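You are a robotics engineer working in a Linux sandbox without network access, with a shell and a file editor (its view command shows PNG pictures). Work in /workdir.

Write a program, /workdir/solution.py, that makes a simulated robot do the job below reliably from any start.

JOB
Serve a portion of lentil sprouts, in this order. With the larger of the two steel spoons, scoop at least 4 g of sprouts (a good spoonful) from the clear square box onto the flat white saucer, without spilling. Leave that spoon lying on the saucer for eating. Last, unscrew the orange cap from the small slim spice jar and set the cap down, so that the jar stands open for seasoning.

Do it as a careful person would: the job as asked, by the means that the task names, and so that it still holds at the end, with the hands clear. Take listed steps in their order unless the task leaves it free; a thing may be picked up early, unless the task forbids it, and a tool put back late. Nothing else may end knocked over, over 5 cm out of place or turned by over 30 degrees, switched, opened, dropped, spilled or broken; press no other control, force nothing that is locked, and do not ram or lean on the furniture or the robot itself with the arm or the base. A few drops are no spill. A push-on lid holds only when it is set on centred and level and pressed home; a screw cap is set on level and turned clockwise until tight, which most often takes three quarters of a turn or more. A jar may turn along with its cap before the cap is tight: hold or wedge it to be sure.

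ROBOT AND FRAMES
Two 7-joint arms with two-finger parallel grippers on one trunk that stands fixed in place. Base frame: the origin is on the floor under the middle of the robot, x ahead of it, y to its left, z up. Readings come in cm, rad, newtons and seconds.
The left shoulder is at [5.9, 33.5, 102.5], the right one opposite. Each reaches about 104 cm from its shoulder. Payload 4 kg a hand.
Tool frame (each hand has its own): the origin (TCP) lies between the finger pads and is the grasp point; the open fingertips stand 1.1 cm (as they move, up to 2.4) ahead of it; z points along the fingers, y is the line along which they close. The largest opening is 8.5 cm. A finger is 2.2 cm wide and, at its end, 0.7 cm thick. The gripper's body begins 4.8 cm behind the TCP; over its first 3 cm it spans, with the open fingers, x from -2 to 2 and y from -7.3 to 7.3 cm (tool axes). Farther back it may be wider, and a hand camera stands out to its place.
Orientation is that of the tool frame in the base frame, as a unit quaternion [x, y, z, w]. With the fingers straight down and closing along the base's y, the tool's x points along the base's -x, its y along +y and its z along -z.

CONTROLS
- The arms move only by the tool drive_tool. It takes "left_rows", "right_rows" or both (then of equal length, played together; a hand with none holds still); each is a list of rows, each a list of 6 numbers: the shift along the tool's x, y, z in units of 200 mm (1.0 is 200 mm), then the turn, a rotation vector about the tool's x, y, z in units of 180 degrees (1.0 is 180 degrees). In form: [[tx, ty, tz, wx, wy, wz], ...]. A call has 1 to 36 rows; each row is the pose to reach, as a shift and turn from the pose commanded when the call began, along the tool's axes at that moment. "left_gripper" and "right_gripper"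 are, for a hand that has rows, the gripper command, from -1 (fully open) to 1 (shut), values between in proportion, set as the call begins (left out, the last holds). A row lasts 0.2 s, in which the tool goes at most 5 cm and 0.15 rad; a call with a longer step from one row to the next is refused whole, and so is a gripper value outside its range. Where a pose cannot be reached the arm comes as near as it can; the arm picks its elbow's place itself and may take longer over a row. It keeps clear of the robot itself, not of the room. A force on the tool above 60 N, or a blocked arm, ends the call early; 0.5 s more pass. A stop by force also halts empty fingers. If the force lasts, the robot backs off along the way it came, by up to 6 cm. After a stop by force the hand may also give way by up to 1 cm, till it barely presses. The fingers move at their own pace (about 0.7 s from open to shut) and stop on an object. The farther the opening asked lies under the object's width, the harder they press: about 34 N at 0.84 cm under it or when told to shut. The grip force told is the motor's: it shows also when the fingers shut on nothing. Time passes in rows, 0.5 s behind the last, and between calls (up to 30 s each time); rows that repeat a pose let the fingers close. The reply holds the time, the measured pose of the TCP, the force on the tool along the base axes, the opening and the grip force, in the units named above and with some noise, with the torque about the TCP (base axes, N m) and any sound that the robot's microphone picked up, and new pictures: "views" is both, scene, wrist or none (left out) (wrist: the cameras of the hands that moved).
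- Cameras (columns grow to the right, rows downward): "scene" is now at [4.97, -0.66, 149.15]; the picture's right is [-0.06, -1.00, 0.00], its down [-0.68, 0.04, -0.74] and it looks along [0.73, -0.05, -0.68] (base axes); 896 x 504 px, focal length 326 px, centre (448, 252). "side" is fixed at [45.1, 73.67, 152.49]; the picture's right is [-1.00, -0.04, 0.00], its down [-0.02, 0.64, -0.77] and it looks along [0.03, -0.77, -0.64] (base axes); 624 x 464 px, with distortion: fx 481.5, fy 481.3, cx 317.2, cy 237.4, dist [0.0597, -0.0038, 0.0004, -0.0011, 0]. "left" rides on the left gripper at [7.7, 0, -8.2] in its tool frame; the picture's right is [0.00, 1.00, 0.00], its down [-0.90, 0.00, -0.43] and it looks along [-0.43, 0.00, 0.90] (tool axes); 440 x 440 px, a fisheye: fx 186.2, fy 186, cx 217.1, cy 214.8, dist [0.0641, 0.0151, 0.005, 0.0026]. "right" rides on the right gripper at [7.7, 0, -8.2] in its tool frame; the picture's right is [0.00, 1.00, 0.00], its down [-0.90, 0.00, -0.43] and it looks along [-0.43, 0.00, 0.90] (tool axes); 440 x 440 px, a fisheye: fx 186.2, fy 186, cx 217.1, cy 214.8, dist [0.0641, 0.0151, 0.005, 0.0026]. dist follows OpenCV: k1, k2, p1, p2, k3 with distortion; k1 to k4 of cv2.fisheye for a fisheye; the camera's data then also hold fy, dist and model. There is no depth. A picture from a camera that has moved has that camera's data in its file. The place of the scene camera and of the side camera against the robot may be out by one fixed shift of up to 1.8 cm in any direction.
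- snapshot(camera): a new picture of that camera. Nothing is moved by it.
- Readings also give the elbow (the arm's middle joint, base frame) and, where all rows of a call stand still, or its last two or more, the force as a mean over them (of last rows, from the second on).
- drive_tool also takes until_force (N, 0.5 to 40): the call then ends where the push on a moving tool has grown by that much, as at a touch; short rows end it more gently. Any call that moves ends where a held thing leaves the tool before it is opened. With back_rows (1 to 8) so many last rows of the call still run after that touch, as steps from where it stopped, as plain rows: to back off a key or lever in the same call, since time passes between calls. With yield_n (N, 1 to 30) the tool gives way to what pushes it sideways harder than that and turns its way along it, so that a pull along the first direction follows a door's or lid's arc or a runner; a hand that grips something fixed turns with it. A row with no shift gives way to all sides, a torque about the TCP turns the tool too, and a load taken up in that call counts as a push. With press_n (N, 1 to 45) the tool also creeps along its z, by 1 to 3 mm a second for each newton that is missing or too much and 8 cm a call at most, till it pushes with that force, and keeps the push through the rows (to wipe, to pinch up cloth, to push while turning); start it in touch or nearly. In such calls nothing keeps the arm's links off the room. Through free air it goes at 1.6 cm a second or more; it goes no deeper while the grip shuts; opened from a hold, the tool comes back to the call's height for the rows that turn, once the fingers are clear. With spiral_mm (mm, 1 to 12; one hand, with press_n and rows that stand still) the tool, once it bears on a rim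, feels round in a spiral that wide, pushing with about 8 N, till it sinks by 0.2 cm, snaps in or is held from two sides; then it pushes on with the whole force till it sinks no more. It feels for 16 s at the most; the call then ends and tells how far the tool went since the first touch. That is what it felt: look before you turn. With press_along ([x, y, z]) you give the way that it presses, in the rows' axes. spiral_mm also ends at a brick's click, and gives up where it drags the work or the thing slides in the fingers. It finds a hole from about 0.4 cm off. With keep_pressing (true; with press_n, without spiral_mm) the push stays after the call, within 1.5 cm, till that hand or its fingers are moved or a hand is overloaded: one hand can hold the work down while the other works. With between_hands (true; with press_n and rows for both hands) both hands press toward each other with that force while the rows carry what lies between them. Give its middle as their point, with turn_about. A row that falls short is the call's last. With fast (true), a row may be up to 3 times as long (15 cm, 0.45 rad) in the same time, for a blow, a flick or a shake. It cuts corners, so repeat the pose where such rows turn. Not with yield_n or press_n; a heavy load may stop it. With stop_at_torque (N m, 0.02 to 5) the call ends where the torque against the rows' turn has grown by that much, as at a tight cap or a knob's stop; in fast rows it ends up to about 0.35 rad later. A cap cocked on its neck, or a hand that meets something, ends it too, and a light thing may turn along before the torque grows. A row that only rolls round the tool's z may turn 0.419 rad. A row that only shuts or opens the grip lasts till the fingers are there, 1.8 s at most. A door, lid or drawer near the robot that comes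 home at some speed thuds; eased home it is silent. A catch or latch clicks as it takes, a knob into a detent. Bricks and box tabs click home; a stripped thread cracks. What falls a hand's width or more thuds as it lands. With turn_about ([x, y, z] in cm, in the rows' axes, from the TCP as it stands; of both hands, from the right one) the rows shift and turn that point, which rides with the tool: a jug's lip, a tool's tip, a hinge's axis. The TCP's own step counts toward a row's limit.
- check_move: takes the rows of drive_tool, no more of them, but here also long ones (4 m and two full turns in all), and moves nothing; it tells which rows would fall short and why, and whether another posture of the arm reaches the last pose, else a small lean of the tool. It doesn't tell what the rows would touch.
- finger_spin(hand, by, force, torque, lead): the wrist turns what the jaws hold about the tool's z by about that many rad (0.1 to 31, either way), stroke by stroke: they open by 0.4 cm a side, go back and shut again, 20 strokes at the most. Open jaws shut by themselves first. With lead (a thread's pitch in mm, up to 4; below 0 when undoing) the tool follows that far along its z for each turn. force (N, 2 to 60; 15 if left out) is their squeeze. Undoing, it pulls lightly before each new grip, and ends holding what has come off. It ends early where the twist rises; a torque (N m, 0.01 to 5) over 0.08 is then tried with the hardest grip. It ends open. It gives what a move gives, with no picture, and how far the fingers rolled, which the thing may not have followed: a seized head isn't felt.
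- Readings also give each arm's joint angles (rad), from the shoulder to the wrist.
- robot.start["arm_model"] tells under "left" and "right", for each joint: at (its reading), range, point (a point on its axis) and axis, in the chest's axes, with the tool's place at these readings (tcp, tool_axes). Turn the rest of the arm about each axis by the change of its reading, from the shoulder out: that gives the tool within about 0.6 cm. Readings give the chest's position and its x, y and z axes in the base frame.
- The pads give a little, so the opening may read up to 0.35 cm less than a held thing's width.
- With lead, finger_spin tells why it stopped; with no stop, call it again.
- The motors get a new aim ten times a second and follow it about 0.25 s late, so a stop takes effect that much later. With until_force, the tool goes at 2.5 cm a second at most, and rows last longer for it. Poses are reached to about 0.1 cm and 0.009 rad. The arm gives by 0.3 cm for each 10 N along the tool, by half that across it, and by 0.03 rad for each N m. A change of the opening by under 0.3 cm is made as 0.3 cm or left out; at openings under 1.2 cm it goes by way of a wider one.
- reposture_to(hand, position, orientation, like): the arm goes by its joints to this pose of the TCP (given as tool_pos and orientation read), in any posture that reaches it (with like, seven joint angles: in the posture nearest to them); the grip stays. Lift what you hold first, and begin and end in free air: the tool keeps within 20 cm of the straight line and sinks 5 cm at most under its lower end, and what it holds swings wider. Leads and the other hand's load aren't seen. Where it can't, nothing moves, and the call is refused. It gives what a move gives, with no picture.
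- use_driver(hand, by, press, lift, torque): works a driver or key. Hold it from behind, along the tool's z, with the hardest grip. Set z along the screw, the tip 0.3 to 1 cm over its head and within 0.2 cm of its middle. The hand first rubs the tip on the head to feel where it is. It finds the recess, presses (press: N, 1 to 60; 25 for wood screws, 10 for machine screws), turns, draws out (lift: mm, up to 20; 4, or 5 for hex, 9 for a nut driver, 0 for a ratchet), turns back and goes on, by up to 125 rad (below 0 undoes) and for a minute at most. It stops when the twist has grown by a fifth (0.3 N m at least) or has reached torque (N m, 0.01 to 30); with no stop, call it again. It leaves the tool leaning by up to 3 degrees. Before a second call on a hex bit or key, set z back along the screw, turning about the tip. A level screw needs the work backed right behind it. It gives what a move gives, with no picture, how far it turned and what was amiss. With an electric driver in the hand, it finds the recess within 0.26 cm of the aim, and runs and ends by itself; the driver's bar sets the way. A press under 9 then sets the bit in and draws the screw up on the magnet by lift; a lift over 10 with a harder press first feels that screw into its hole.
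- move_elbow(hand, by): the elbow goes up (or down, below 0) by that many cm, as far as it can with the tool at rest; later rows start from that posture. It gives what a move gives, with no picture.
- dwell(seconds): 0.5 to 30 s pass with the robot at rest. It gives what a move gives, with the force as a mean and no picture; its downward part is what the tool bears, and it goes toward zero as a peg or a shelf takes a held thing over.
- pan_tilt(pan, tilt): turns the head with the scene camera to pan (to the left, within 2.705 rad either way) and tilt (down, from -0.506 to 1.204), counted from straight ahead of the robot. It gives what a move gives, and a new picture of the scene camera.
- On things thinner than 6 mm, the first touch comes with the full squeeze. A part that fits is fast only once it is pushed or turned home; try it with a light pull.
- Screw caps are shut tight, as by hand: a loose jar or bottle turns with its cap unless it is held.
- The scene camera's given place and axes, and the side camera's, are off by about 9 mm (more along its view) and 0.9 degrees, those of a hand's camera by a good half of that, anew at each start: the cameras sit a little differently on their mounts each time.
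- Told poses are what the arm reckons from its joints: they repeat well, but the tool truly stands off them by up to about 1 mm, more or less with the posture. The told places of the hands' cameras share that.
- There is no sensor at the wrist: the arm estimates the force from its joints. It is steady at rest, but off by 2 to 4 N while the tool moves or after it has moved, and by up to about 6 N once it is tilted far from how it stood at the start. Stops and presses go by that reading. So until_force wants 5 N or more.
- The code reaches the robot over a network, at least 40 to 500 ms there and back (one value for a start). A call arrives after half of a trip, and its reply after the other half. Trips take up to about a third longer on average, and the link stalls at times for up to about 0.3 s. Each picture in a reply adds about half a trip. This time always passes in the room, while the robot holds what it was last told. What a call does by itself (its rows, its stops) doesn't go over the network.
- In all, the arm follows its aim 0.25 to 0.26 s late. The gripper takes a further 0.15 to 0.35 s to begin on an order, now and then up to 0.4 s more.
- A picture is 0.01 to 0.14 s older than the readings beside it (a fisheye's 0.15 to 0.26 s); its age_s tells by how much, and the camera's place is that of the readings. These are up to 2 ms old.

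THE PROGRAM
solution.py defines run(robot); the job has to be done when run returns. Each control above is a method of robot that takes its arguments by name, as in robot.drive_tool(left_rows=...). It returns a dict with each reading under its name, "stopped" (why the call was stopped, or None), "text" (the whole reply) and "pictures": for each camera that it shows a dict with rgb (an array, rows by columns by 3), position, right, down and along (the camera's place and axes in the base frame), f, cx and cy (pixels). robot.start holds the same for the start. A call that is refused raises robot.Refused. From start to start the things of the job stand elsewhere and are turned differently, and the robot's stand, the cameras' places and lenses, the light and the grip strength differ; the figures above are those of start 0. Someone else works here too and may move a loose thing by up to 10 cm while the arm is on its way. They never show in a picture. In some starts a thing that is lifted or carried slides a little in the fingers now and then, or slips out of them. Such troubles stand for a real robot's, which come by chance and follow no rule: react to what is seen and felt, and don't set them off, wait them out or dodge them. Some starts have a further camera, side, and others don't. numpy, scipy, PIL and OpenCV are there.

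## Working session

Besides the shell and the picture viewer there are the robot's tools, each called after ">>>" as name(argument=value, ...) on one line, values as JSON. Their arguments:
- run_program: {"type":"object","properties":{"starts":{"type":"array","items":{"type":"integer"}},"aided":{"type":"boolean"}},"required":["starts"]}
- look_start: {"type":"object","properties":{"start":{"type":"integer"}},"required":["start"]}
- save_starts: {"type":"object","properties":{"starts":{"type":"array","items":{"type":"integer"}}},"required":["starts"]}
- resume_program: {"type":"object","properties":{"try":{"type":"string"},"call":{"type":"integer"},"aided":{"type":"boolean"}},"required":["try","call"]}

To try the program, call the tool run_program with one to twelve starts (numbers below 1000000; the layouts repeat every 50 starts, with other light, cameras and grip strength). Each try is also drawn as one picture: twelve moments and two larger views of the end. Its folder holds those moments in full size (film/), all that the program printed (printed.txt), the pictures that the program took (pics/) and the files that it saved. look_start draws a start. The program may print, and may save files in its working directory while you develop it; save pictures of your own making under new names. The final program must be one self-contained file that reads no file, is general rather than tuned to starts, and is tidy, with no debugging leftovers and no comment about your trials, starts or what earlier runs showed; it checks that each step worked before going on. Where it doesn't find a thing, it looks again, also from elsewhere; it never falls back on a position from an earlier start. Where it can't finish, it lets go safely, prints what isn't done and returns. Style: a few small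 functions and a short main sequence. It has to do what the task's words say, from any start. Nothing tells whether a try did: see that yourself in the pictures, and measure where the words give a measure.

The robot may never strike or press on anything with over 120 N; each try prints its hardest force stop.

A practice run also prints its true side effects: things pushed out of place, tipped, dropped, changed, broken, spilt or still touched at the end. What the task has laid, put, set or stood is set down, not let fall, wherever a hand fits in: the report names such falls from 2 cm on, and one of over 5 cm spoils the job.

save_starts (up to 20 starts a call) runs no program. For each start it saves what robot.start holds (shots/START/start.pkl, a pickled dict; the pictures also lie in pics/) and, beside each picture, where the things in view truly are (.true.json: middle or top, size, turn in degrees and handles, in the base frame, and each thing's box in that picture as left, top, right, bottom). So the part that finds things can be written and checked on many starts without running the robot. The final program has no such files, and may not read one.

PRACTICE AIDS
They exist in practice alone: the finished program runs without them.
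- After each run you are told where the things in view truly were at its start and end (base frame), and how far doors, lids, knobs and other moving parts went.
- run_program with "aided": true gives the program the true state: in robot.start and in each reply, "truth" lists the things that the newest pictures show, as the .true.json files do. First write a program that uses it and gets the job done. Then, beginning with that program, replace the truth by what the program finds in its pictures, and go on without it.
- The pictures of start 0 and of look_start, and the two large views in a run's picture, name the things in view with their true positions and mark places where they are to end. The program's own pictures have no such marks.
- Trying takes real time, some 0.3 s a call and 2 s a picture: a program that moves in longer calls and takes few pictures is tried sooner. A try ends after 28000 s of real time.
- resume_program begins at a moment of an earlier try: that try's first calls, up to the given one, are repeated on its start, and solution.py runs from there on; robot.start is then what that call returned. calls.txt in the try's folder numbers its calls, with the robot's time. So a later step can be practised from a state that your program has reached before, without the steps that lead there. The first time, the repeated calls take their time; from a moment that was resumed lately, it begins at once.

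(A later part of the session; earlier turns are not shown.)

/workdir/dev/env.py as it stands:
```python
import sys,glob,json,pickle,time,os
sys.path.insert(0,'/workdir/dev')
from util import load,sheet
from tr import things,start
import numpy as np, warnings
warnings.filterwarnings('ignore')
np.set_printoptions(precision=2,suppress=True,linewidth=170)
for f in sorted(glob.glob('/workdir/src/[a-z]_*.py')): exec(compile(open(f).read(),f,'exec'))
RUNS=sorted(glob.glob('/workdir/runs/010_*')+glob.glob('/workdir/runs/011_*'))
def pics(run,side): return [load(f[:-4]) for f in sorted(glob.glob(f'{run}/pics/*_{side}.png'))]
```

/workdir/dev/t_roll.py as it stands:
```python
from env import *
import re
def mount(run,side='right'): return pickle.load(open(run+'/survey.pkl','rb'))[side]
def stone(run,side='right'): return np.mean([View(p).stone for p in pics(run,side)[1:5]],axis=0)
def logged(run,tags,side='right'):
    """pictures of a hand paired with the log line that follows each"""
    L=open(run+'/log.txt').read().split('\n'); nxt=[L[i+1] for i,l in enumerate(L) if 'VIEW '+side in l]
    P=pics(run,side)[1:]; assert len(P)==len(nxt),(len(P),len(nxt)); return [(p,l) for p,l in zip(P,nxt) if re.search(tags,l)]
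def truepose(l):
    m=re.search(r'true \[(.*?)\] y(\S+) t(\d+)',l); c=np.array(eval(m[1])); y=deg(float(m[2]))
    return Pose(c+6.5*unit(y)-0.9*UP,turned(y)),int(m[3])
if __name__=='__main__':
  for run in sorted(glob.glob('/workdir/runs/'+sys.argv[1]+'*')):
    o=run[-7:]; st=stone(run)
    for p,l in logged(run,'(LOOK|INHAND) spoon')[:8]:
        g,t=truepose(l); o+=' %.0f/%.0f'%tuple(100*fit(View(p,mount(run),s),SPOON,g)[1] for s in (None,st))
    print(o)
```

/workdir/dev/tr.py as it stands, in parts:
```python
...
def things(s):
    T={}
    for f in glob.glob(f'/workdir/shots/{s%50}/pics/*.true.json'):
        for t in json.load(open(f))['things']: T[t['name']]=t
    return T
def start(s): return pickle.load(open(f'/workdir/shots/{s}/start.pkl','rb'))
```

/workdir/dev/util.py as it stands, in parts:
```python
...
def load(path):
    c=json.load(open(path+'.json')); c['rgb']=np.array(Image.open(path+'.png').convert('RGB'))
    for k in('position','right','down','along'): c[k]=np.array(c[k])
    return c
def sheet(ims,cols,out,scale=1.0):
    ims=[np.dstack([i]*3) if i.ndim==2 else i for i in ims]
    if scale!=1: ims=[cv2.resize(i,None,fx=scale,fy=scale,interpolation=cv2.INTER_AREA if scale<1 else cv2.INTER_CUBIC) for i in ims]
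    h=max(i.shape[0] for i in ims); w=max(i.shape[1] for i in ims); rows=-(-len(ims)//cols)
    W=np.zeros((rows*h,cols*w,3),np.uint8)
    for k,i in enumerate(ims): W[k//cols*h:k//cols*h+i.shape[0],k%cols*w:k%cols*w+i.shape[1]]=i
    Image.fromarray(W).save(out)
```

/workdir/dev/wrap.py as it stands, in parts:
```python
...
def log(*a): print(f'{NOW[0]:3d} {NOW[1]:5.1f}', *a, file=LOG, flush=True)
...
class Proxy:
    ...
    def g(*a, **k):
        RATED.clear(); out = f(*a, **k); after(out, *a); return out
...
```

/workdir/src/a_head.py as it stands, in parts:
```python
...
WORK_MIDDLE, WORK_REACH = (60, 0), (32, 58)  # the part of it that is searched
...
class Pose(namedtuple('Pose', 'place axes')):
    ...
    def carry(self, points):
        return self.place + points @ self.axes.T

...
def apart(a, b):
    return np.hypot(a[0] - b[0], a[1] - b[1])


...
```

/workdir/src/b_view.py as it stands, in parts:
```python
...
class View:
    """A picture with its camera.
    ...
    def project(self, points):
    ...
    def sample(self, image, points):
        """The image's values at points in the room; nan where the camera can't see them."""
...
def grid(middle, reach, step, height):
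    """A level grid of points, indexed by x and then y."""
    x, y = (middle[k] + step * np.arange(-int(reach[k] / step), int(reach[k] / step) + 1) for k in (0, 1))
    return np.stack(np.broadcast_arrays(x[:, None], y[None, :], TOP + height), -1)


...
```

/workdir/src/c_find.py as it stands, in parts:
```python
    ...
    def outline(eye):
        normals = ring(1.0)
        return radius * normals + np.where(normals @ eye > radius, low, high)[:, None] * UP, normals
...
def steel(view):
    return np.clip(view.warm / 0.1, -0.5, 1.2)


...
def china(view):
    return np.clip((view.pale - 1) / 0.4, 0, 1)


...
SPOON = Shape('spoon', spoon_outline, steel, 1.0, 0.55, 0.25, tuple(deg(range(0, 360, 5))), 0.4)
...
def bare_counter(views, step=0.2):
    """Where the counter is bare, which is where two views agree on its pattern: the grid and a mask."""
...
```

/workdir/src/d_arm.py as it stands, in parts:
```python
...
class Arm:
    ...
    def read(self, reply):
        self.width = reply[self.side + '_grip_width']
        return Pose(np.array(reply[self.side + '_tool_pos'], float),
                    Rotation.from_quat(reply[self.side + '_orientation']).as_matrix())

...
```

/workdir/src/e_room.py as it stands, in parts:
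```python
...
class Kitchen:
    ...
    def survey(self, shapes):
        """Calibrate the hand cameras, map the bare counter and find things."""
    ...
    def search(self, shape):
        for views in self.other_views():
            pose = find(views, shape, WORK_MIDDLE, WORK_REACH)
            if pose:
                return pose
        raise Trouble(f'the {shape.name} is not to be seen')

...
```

View /tmp/a.png

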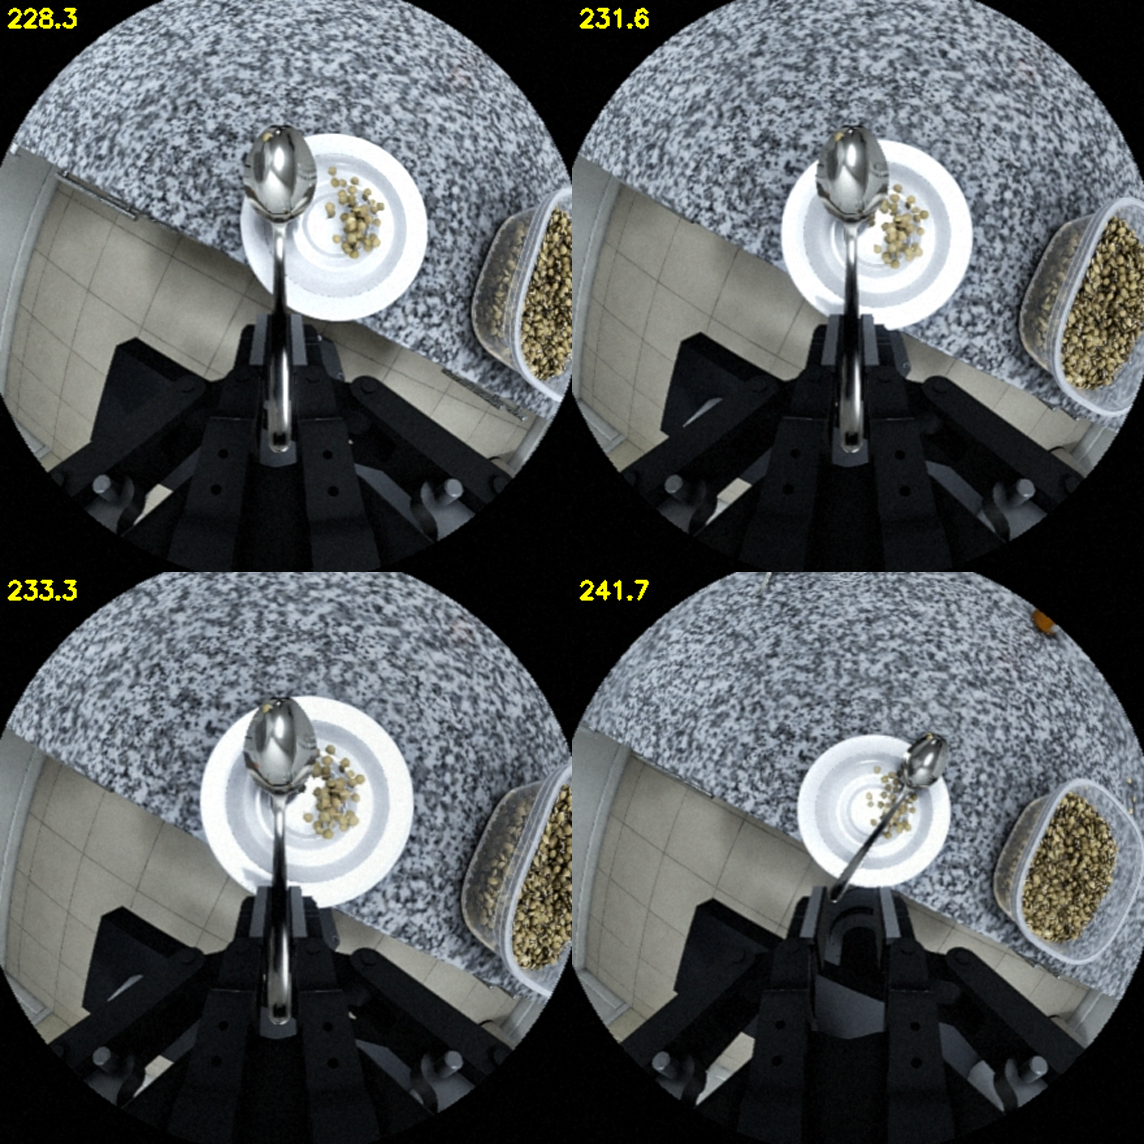

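```bash
cd /workdir/dev && cat tr.py; python3 - <<'EOF'
from t_plan import *
T=things(0)
for n,t in T.items(): print(n,t.get('centre'),t.get('size'))
for n in range(40):
    T=things(n); j=np.array(T['spice jar']['centre']); o=f'{n:2d} jar {j[0]:.0f},{j[1]:.0f} dL {apart(j,(5.9,33.5)):.0f} dR {apart(j,(5.9,-33.5)):.0f} |'
    for name,t in T.items():
        if name in('spice jar','lid') or 'centre' not in t: continue
        d=np.array(t['centre'])-j
        if np.hypot(*d[:2])<24: o+=f' {name.split()[-1][:6]} {np.hypot(*d[:2]):.0f}@{np.degrees(np.arctan2(d[1],d[0])):.0f}'
    print(o)
EOF
```

```text
import json,glob,pickle,numpy as np
def things(s):
    T={}
    for f in glob.glob(f'/workdir/shots/{s%50}/pics/*.true.json'):
        for t in json.load(open(f))['things']: T[t['name']]=t
    return T
def start(s): return pickle.load(open(f'/workdir/shots/{s}/start.pkl','rb'))
spoon [51.6, -15.6, 90.9] [18.9, 3.9, 1.8]
sprout box [56.0, 3.1, 93.3] [17.6, 17.6, 6.6]
saucer [51.6, 31.1, 90.9] [15.0, 15.0, 1.9]
spice jar [74.3, -0.3, 95.0] [4.3, 4.3, 10.0]
lid [74.3, -0.3, 99.4] [3.9, 3.9, 1.8]
 0 jar 74,-0 dL 76 dR 76 | box 19@169
 1 jar 69,-5 dL 74 dR 69 |
 2 jar 74,19 dL 70 dR 86 | tumble 22@108 cap 10@1 bottle 10@1
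 3 jar 79,-1 dL 81 dR 80 |
 4 jar 66,-8 dL 74 dR 66 | box 16@175
 5 jar 72,-6 dL 77 dR 71 |
 6 jar 59,37 dL 53 dR 88 | saucer 15@-151 tumble 13@59 cap 24@-33
 7 jar 66,32 dL 60 dR 88 | saucer 23@-177 tumble 13@71 teaspo 22@84 drawer 18@116
 8 jar 72,13 dL 69 dR 80 |
 9 jar 71,-2 dL 74 dR 72 |
10 jar 79,23 dL 74 dR 92 |
11 jar 74,-2 dL 77 dR 75 | box 17@178
12 jar 67,14 dL 64 dR 77 | box 21@-151 saucer 24@148
13 jar 63,18 dL 59 dR 77 | box 22@-151 saucer 20@140
14 jar 83,15 dL 79 dR 91 |
15 jar 72,2 dL 73 dR 75 | spoon 23@-128
16 jar 66,17 dL 62 dR 79 | box 24@-164 cap 21@34
17 jar 64,24 dL 59 dR 81 | saucer 22@170
18 jar 83,20 dL 79 dR 94 |
19 jar 72,-2 dL 75 dR 74 | box 20@157 cap 24@62 bottle 24@62
20 jar 75,13 dL 72 dR 84 | saucer 22@172 cap 14@54 bottle 14@54
21 jar 74,24 dL 69 dR 89 | tumble 14@108 cap 9@3 bottle 9@3 teaspo 24@105
22 jar 73,-2 dL 76 dR 74 | box 17@-170
23 jar 61,34 dL 55 dR 87 | saucer 14@-121 tumble 14@54
24 jar 74,2 dL 75 dR 77 |
25 jar 85,11 dL 82 dR 91 |
26 jar 85,18 dL 81 dR 95 |
27 jar 70,14 dL 67 dR 80 | box 23@-130 saucer 23@170
28 jar 61,11 dL 60 dR 71 | box 15@-148 saucer 17@117
29 jar 72,12 dL 69 dR 80 | cap 17@46
30 jar 70,23 dL 65 dR 85 | saucer 19@163
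31 jar 72,11 dL 70 dR 80 |
32 jar 81,20 dL 76 dR 92 |
33 jar 66,3 dL 68 dR 71 | box 22@-162 saucer 24@149
34 jar 74,33 dL 68 dR 95 | tumble 14@147 teaspo 22@127
35 jar 64,2 dL 66 dR 68 | box 19@-172
36 jar 68,17 dL 65 dR 81 | saucer 23@160
37 jar 78,7 dL 76 dR 82 |
38 jar 74,21 dL 69 dR 87 |
39 jar 72,24 dL 66 dR 87 | saucer 17@-166 tumble 13@97 cap 12@2 bottle 12@2
```

```bash
cd /workdir/dev && python3 - <<'EOF'
from t_plan import *
ims=[]
for n in (18,26,10,32,21,34,25,14):
    p=start(n)['pictures']['scene']; im=p['rgb'][90:330,170:700].copy(); cv2.putText(im,str(n),(5,20),0,0.7,(255,255,0),2); ims.append(im)
sheet(ims,2,'/tmp/a.png',1.2)
for n in (2,16,19,20,21,29,39):
    T=things(n); print(n,[(k,t['centre'],t['size']) for k,t in T.items() if 'bottle' in k or 'cap' in k])
EOF
```

```text
2 [('bottle cap', [83.4, 19.3, 108.6], [2.9, 2.9, 2.0]), ('oil bottle', [83.4, 19.3, 99.6], [5.3, 5.3, 19.3])]
16 [('bottle cap', [83.4, 29.3, 108.6], [2.9, 2.9, 2.0])]
19 [('bottle cap', [83.4, 19.3, 108.6], [2.9, 2.9, 2.0]), ('oil bottle', [83.4, 19.3, 99.6], [5.3, 5.3, 19.3])]
20 [('bottle cap', [83.4, 24.3, 108.6], [2.9, 2.9, 2.0]), ('oil bottle', [83.4, 24.3, 99.6], [5.3, 5.3, 19.3])]
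21 [('bottle cap', [83.4, 24.3, 108.6], [2.9, 2.9, 2.0]), ('oil bottle', [83.4, 24.3, 99.6], [5.3, 5.3, 19.3])]
29 [('bottle cap', [83.4, 24.3, 108.6], [2.9, 2.9, 2.0])]
39 [('bottle cap', [83.4, 24.3, 108.6], [2.9, 2.9, 2.0]), ('oil bottle', [83.4, 24.3, 99.6], [5.3, 5.3, 19.3])]
```

View /tmp/a.png

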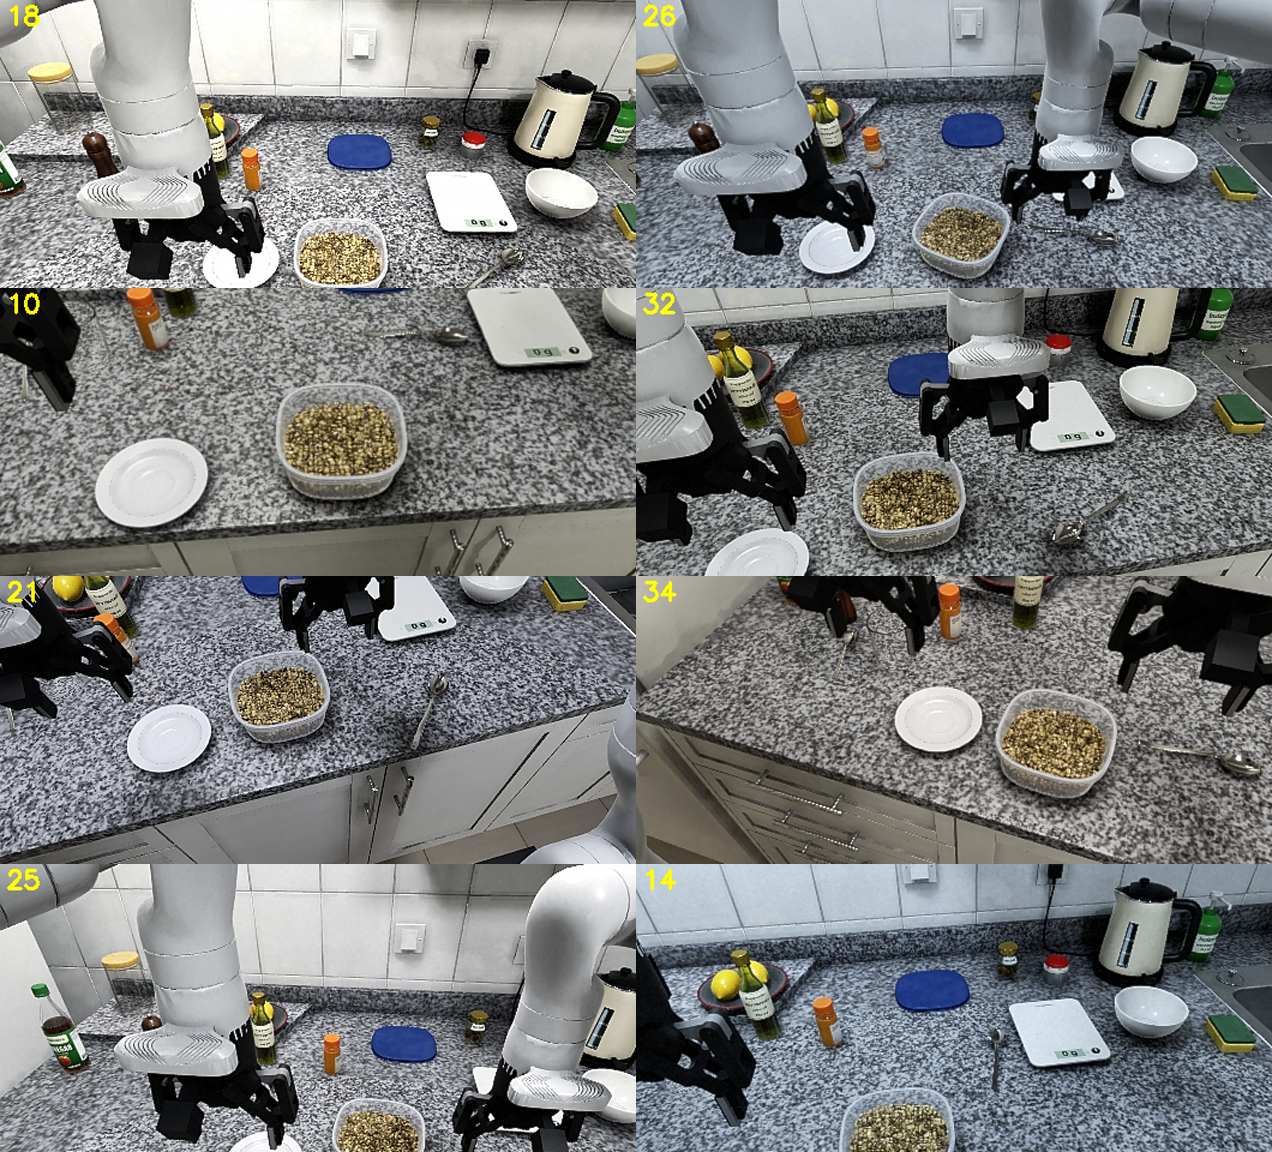

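```bash
cd /workdir/dev && cat > t_bare.py <<'EOF'
from t_roll import *
ims=[]
for run in sorted(glob.glob('/workdir/runs/020_*')):
    S=pickle.load(open(run+'/survey.pkl','rb'))
    views=[]
    for side in('left','right'):
        P=pics(run,side)[1:5]; st=np.mean([View(p).stone for p in P],axis=0); views+=[View(p,S[side],st) for p in P]
    pts,bare=bare_counter(views)[:2]
    low=grid(WORK_MIDDLE,WORK_REACH,0.2,1.5)
    white=np.nanmedian([v.sample(cv2.GaussianBlur(china(v),(0,0),1.0),low) for v in views],axis=0)
    im=np.zeros(bare.shape+(3,),np.uint8); im[bare]=(150,150,150); im[white>0.5]=(255,80,80); im[(white>0.5)&bare]=(255,255,0)
    im=np.ascontiguousarray(im[::-1,::-1])
    def px(p): return int((58-p[1])/0.2),int((92-p[0])/0.2)
    cv2.circle(im,px(S['where']['spice jar'][0]),11,(255,128,0),2); cv2.circle(im,px((5.9,33.5)),int(65/0.2),(0,255,0),1)
    cv2.putText(im,run.split('start')[1],(5,25),0,0.9,(0,255,255),2); ims.append(im)
sheet(ims,3,'/tmp/a.png',0.8)
EOF
python3 t_bare.py
```

```text
(no output)
```

View /tmp/a.png

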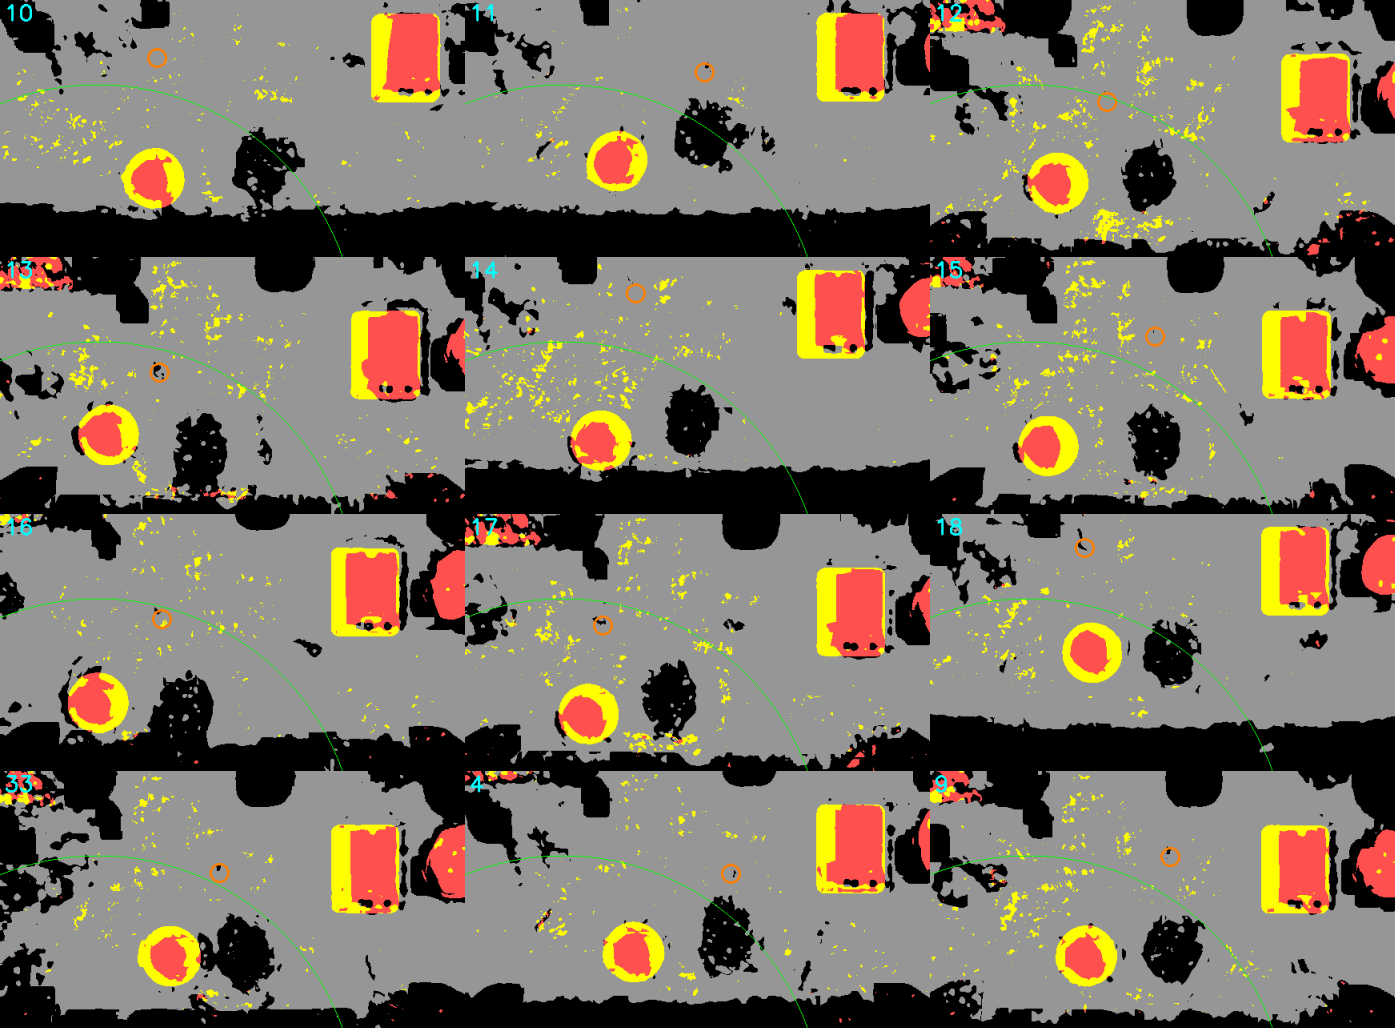

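```bash
cd /workdir && for d in runs/020_* runs/017_*; do python3 - $d <<'EOF'
import sys,re
d=sys.argv[1]; L=open(d+'/log.txt').read().split('\n')
tr=[]
for l in L:
    m=re.search(r'(SURVEY|LOOK) spoon.*true \[(.*?)\] y(\S+)',l)
    if m:
        v=(m[2],m[3])
        if not tr or tr[-1]!=v: tr.append(v)
    if 'PLAN sprout' in l or 'TROUBLE' in l: break
end=[l for l in L if ' END ' in l]
e=re.search(r"'spoon': \((.*?)\)",end[0])[1] if end else ''
s=re.search(r"'saucer': \(\[(.*?)\]",end[0])[1] if end else ''
lay=[l for l in L if 'PLAN saucer' in l]
print(d[5:],' > '.join(f'{a[:-6]} y{b}' for a,b in tr[:3]),'| END',e,'S',s[:-6],lay[-1].split('saucer')[1] if lay else '')
EOF
done; sed -n '120,132p' runs/020_start14/calls.txt | cut -c1-200
```

```text
020_start10 76.8, -22.8 y-102.0 > 63.9, -25.1 y6.0 | END [43.9, 20.0, 92.2], 24.0, 3 S 47.5, 19.5  24 lean 21
020_start11 52.6, -20.7 y39.0 > 49.3, -28.7 y41.0 | END [47.2, 20.2, 91.9], 16.0, 4 S 51.8, 20.0  22 lean 21
020_start12 37.3, -21.8 y-36.0 | END [42.0, 25.9, 91.9], 24.0, 5 S 46.5, 26.2  26 lean 21
020_start13 50.2, -8.1 y-171.0 > 45.8, -5.6 y-176.0 | END [46.6, -5.6, 90.9], -175.0, 4 S 47.7, 30.7 
020_start14 71.6, -18.4 y-14.0 | END [46.0, 22.8, 92.7], -6.0, 4 S 46.3, 24.1  28 lean 21
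020_start15 58.0, -15.8 y-145.0 > 55.9, -17.8 y16.0 | END [63.6, -21.9, 90.9], 29.0, 4 S 44.8, 28.7 
020_start16 61.6, -14.2 y-123.0 > 60.0, -14.1 y19.0 | END [40.3, 32.6, 91.8], 24.0, 9 S 45.0, 33.2  30 lean 21
020_start17 63.0, -14.9 y88.0 | END [38.4, 27.6, 92.2], 28.0, 3 S 42.0, 27.2  29 lean 21
020_start18 56.0, -32.3 y-55.0 | END [47.9, -15.7, 90.9], -8.0, 4 S 57.3, 17.6 
020_start33 39.4, -34.8 y-174.0 > 43.0, -34.9 y-59.0 | END [41.1, 15.7, 91.8], 19.0, 6 S 46.0, 15.5  21 lean 21
020_start4 47.0, -28.8 y153.0 | END [43.5, 16.7, 92.2], 20.0, 4 S 46.9, 15.7  19 lean 21
020_start9 42.2, -37.8 y69.0 | END [41.2, 19.2, 91.9], 20.0, 4 S 46.0, 18.7  21 lean 21
017_start1 43.3, -37.5 y51.0 | END [41.8, 17.5, 91.9], 21.0, 4 S 46.0, 17.6  21 lean 21
017_start10 76.8, -22.8 y-102.0 > 63.7, -25.0 y6.0 | END [42.2, 18.6, 91.8], 24.0, 6 S 47.3, 19.4  24 lean 21
017_start13 50.2, -8.1 y-171.0 | END [50.2, -8.1, 90.9], -171.0, 0 S 47.7, 30.7 
017_start2 42.6, -33.3 y-77.0 | END [43.4, 16.8, 91.8], 20.0, 6 S 48.0, 17.0  20 lean 21
017_start23 65.4, -18.0 y138.0 > 64.2, -17.5 y15.0 | END [50.1, 22.0, 92.1], 19.0, 2 S 53.6, 21.6  20 lean 21
017_start28 65.0, -16.0 y18.0 > 71.0, -19.2 y18.0 | END [49.1, 25.4, 91.9], 24.0, 4 S 53.5, 25.9  24 lean 21
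017_start33 39.4, -34.8 y-174.0 | END [39.4, -34.8, 90.9], -174.0, 0 S 46.0, 15.5 
017_start4 47.0, -28.8 y153.0 | END [47.0, -28.8, 90.9], 153.0, 0 S 46.9, 15.7 
017_start5 53.2, -22.0 y-95.0 | END [50.4, 18.8, 92.1], 15.0, 3 S 54.1, 18.1  16 lean 21
017_start6 55.8, -20.7 y171.0 > 55.8, -21.5 y14.0 | END [41.2, 28.8, 92.0], 30.0, 4 S 45.1, 29.7  31 lean 21
017_start7 46.0, -14.1 y172.0 | END [39.3, 29.2, 91.9], 34.0, 5 S 43.3, 30.4  32 lean 21
017_start8 47.7, -11.8 y177.0 | END [49.3, 28.4, 92.2], 23.0, 2 S 52.7, 28.3  23 lean 16
120 223.7 s drive_tool
121 228.3 s drive_tool
122 228.5 s snapshot
123 229.9 s drive_tool
124 230.1 s check_move
125 231.6 s drive_tool
126 231.8 s snapshot
127 233.3 s drive_tool
128 233.5 s snapshot
129 236.7 s drive_tool
130 238.4 s drive_tool
131 240.4 s drive_tool
132 241.7 s drive_tool
```

```bash
cd /workdir/dev && grep -E 'LOOK spoon|TROUBLE|SEARCH' ../runs/020_start10/log.txt | cut -c1-120 | sed -n '1,40p' | awk '{$4="";$7="";print}' | cut -c1-100 | tail -24; echo; grep -E 'LOOK spoon|TROUBLE|SEARCH' ../runs/020_start11/log.txt | awk '{$4="";$7="";print}' | cut -c1-100
```

```text
113 194.4 LOOK  off 1.1  [63.4, -24.9, 90.9] y4.0 t4 err [-0.29 0.14 0. ] -4deg r0.47 n7
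115 196.4 LOOK  off 1.3  [63.4, -24.9, 90.9] y4.0 t4 err [ 0.61 -0.07 0. ] 1deg r1.04 n1
118 199.2 LOOK  off 0.5  [63.4, -24.9, 90.9] y4.0 t4 err [0.94 0.07 0. ] -1deg r0.59 n7
120 201.5 LOOK  off 1.2  [63.4, -24.9, 90.9] y4.0 t4 err [-0.2 0.18 0. ] -2deg r0.57 n7
122 203.5 LOOK  off 1.2  [63.4, -24.9, 90.9] y4.0 t4 err [ 0.76 -0.03 0. ] 1deg r0.71 n1
125 206.3 LOOK  off 0.3  [63.4, -24.9, 90.9] y4.0 t4 err [0.55 0.06 0. ] -0deg r0.52 n7
127 208.7 LOOK  off 1.3  [63.4, -24.9, 90.9] y4.0 t4 err [-0.58 0.14 0. ] -3deg r0.50 n7
129 210.7 LOOK  off 1.5  [63.4, -24.9, 90.9] y4.0 t4 err [ 0.7 -0.06 0. ] 1deg r0.73 n1
132 213.5 LOOK  off 0.2  [63.4, -24.9, 90.9] y4.0 t4 err [0.53 0.01 0. ] -0deg r0.52 n7
134 215.8 LOOK  off inf  [63.4, -24.9, 90.9] y4.0 t4 err [0.53 0.01 0. ] -0deg r0.35 n7
136 218.0 LOOK  off 0.1  [63.4, -24.9, 90.9] y4.0 t4 err [0.52 0.04 0. ] 0deg r0.51 n7
138 219.8 LOOK  off 0.4  [63.4, -24.9, 90.9] y4.0 t4 err [0.86 0.08 0. ] -1deg r0.53 n7
140 222.2 LOOK  off 1.4  [63.4, -24.9, 90.9] y4.0 t4 err [-0.46 0.16 0. ] -3deg r0.48 n7
142 224.2 LOOK  off 1.4  [63.4, -24.9, 90.9] y4.0 t4 err [ 0.74 -0.08 0. ] 1deg r0.72 n1
143 226.0 TROUBLE  hand does  get to the spoon
180 285.5 LOOK  off 0.7  [63.4, -24.9, 90.9] y4.0 t4 err [ 1.02 -0. 0. ] -1deg r0.53 n7
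182 288.0 LOOK  off 1.9  [63.4, -24.9, 90.9] y4.0 t4 err [-0.79 0.07 0. ] -3deg r0.52 n7
185 291.3 LOOK  off 1.4  [63.4, -24.9, 90.9] y4.0 t4 err [0.45 0.03 0. ] 0deg r0.82 n1
187 293.0 LOOK  off 0.9  [63.4, -24.9, 90.9] y4.0 t4 err [-0.17 0.21 0. ] -3deg r0.50 n7
189 295.0 LOOK  off 17.6  [63.4, -24.9, 90.9] y4.0 t4 err [ 0.48 -0.08 0. ] 172deg r0.49 n7
192 303.3 LOOK  off 16.2  [63.4, -24.9, 90.9] y4.0 t4 err [1.24 0.06 0. ] -0deg r0.74 n7
194 309.9 LOOK  off 1.2  [63.4, -24.9, 90.9] y4.0 t4 err [0.05 0.07 0. ] -2deg r0.59 n7
196 312.4 LOOK  off 0.8  [63.4, -24.9, 90.9] y4.0 t4 err [ 0.59 -0.08 0. ] 1deg r0.40 n7
198 314.5 LOOK  off 0.3  [63.4, -24.9, 90.9] y4.0 t4 err [0.55 0.04 0. ] -0deg r0.55 n7

30 61.9 LOOK  off 0.1  [52.6, -20.7, 90.9] y39.0 t0 err [-0.08 -0.17 0. ] 0deg r0.65 n1
32 64.0 LOOK  off inf  [49.3, -28.7, 90.9] y41.0 t14 err [3.22 7.83 0. ] -2deg r0.22 n7
34 66.7 LOOK  off inf  [49.3, -28.7, 90.9] y41.0 t14 err [3.22 7.83 0. ] -2deg r0.17 n7
36 69.3 LOOK  off 8.6  [49.3, -28.7, 90.9] y41.0 t14 err [-0.02 -0.03 0. ] 0deg r0.45 n7
38 72.2 LOOK  off 0.2  [49.3, -28.7, 90.9] y41.0 t14 err [-0.02 -0.08 0. ] 1deg r0.72 n1
40 74.3 LOOK  off 0.2  [49.3, -28.7, 90.9] y41.0 t14 err [-0.02 -0.21 0. ] 1deg r0.88 n1
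42 76.0 LOOK  off 0.1  [49.3, -28.7, 90.9] y41.0 t14 err [ 0.06 -0.16 0. ] 0deg r0.77 n1
```

```bash
cd /workdir/dev && python3 - <<'EOF'
from t_roll import *
ims=[]
for run,ts in (('020_start10',(213.5,215.8,224.2)),('020_start11',(64.0,66.7,69.3))):
    run='/workdir/runs/'+run; st=stone(run); m=mount(run)
    for p,l in logged(run,'LOOK spoon'):
        if float(l.split()[1]) in ts:
            v=View(p,m,st); g,t=truepose(l)
            a=p['rgb'].copy(); b=np.dstack([np.clip((steel(v)+0.5)/1.7*255,0,255).astype(np.uint8)]*3)
            u,w=v.project(g.carry(SPOON.outline(None)[0]))
            for x,y in zip(u,w): cv2.circle(b,(int(x),int(y)),1,(255,0,0),-1)
            ims.append(np.vstack([a[40:380,80:360],b[40:380,80:360]]))
sheet(ims,6,'/tmp/a.png',1.0)
EOF
```

```text
(no output)
```

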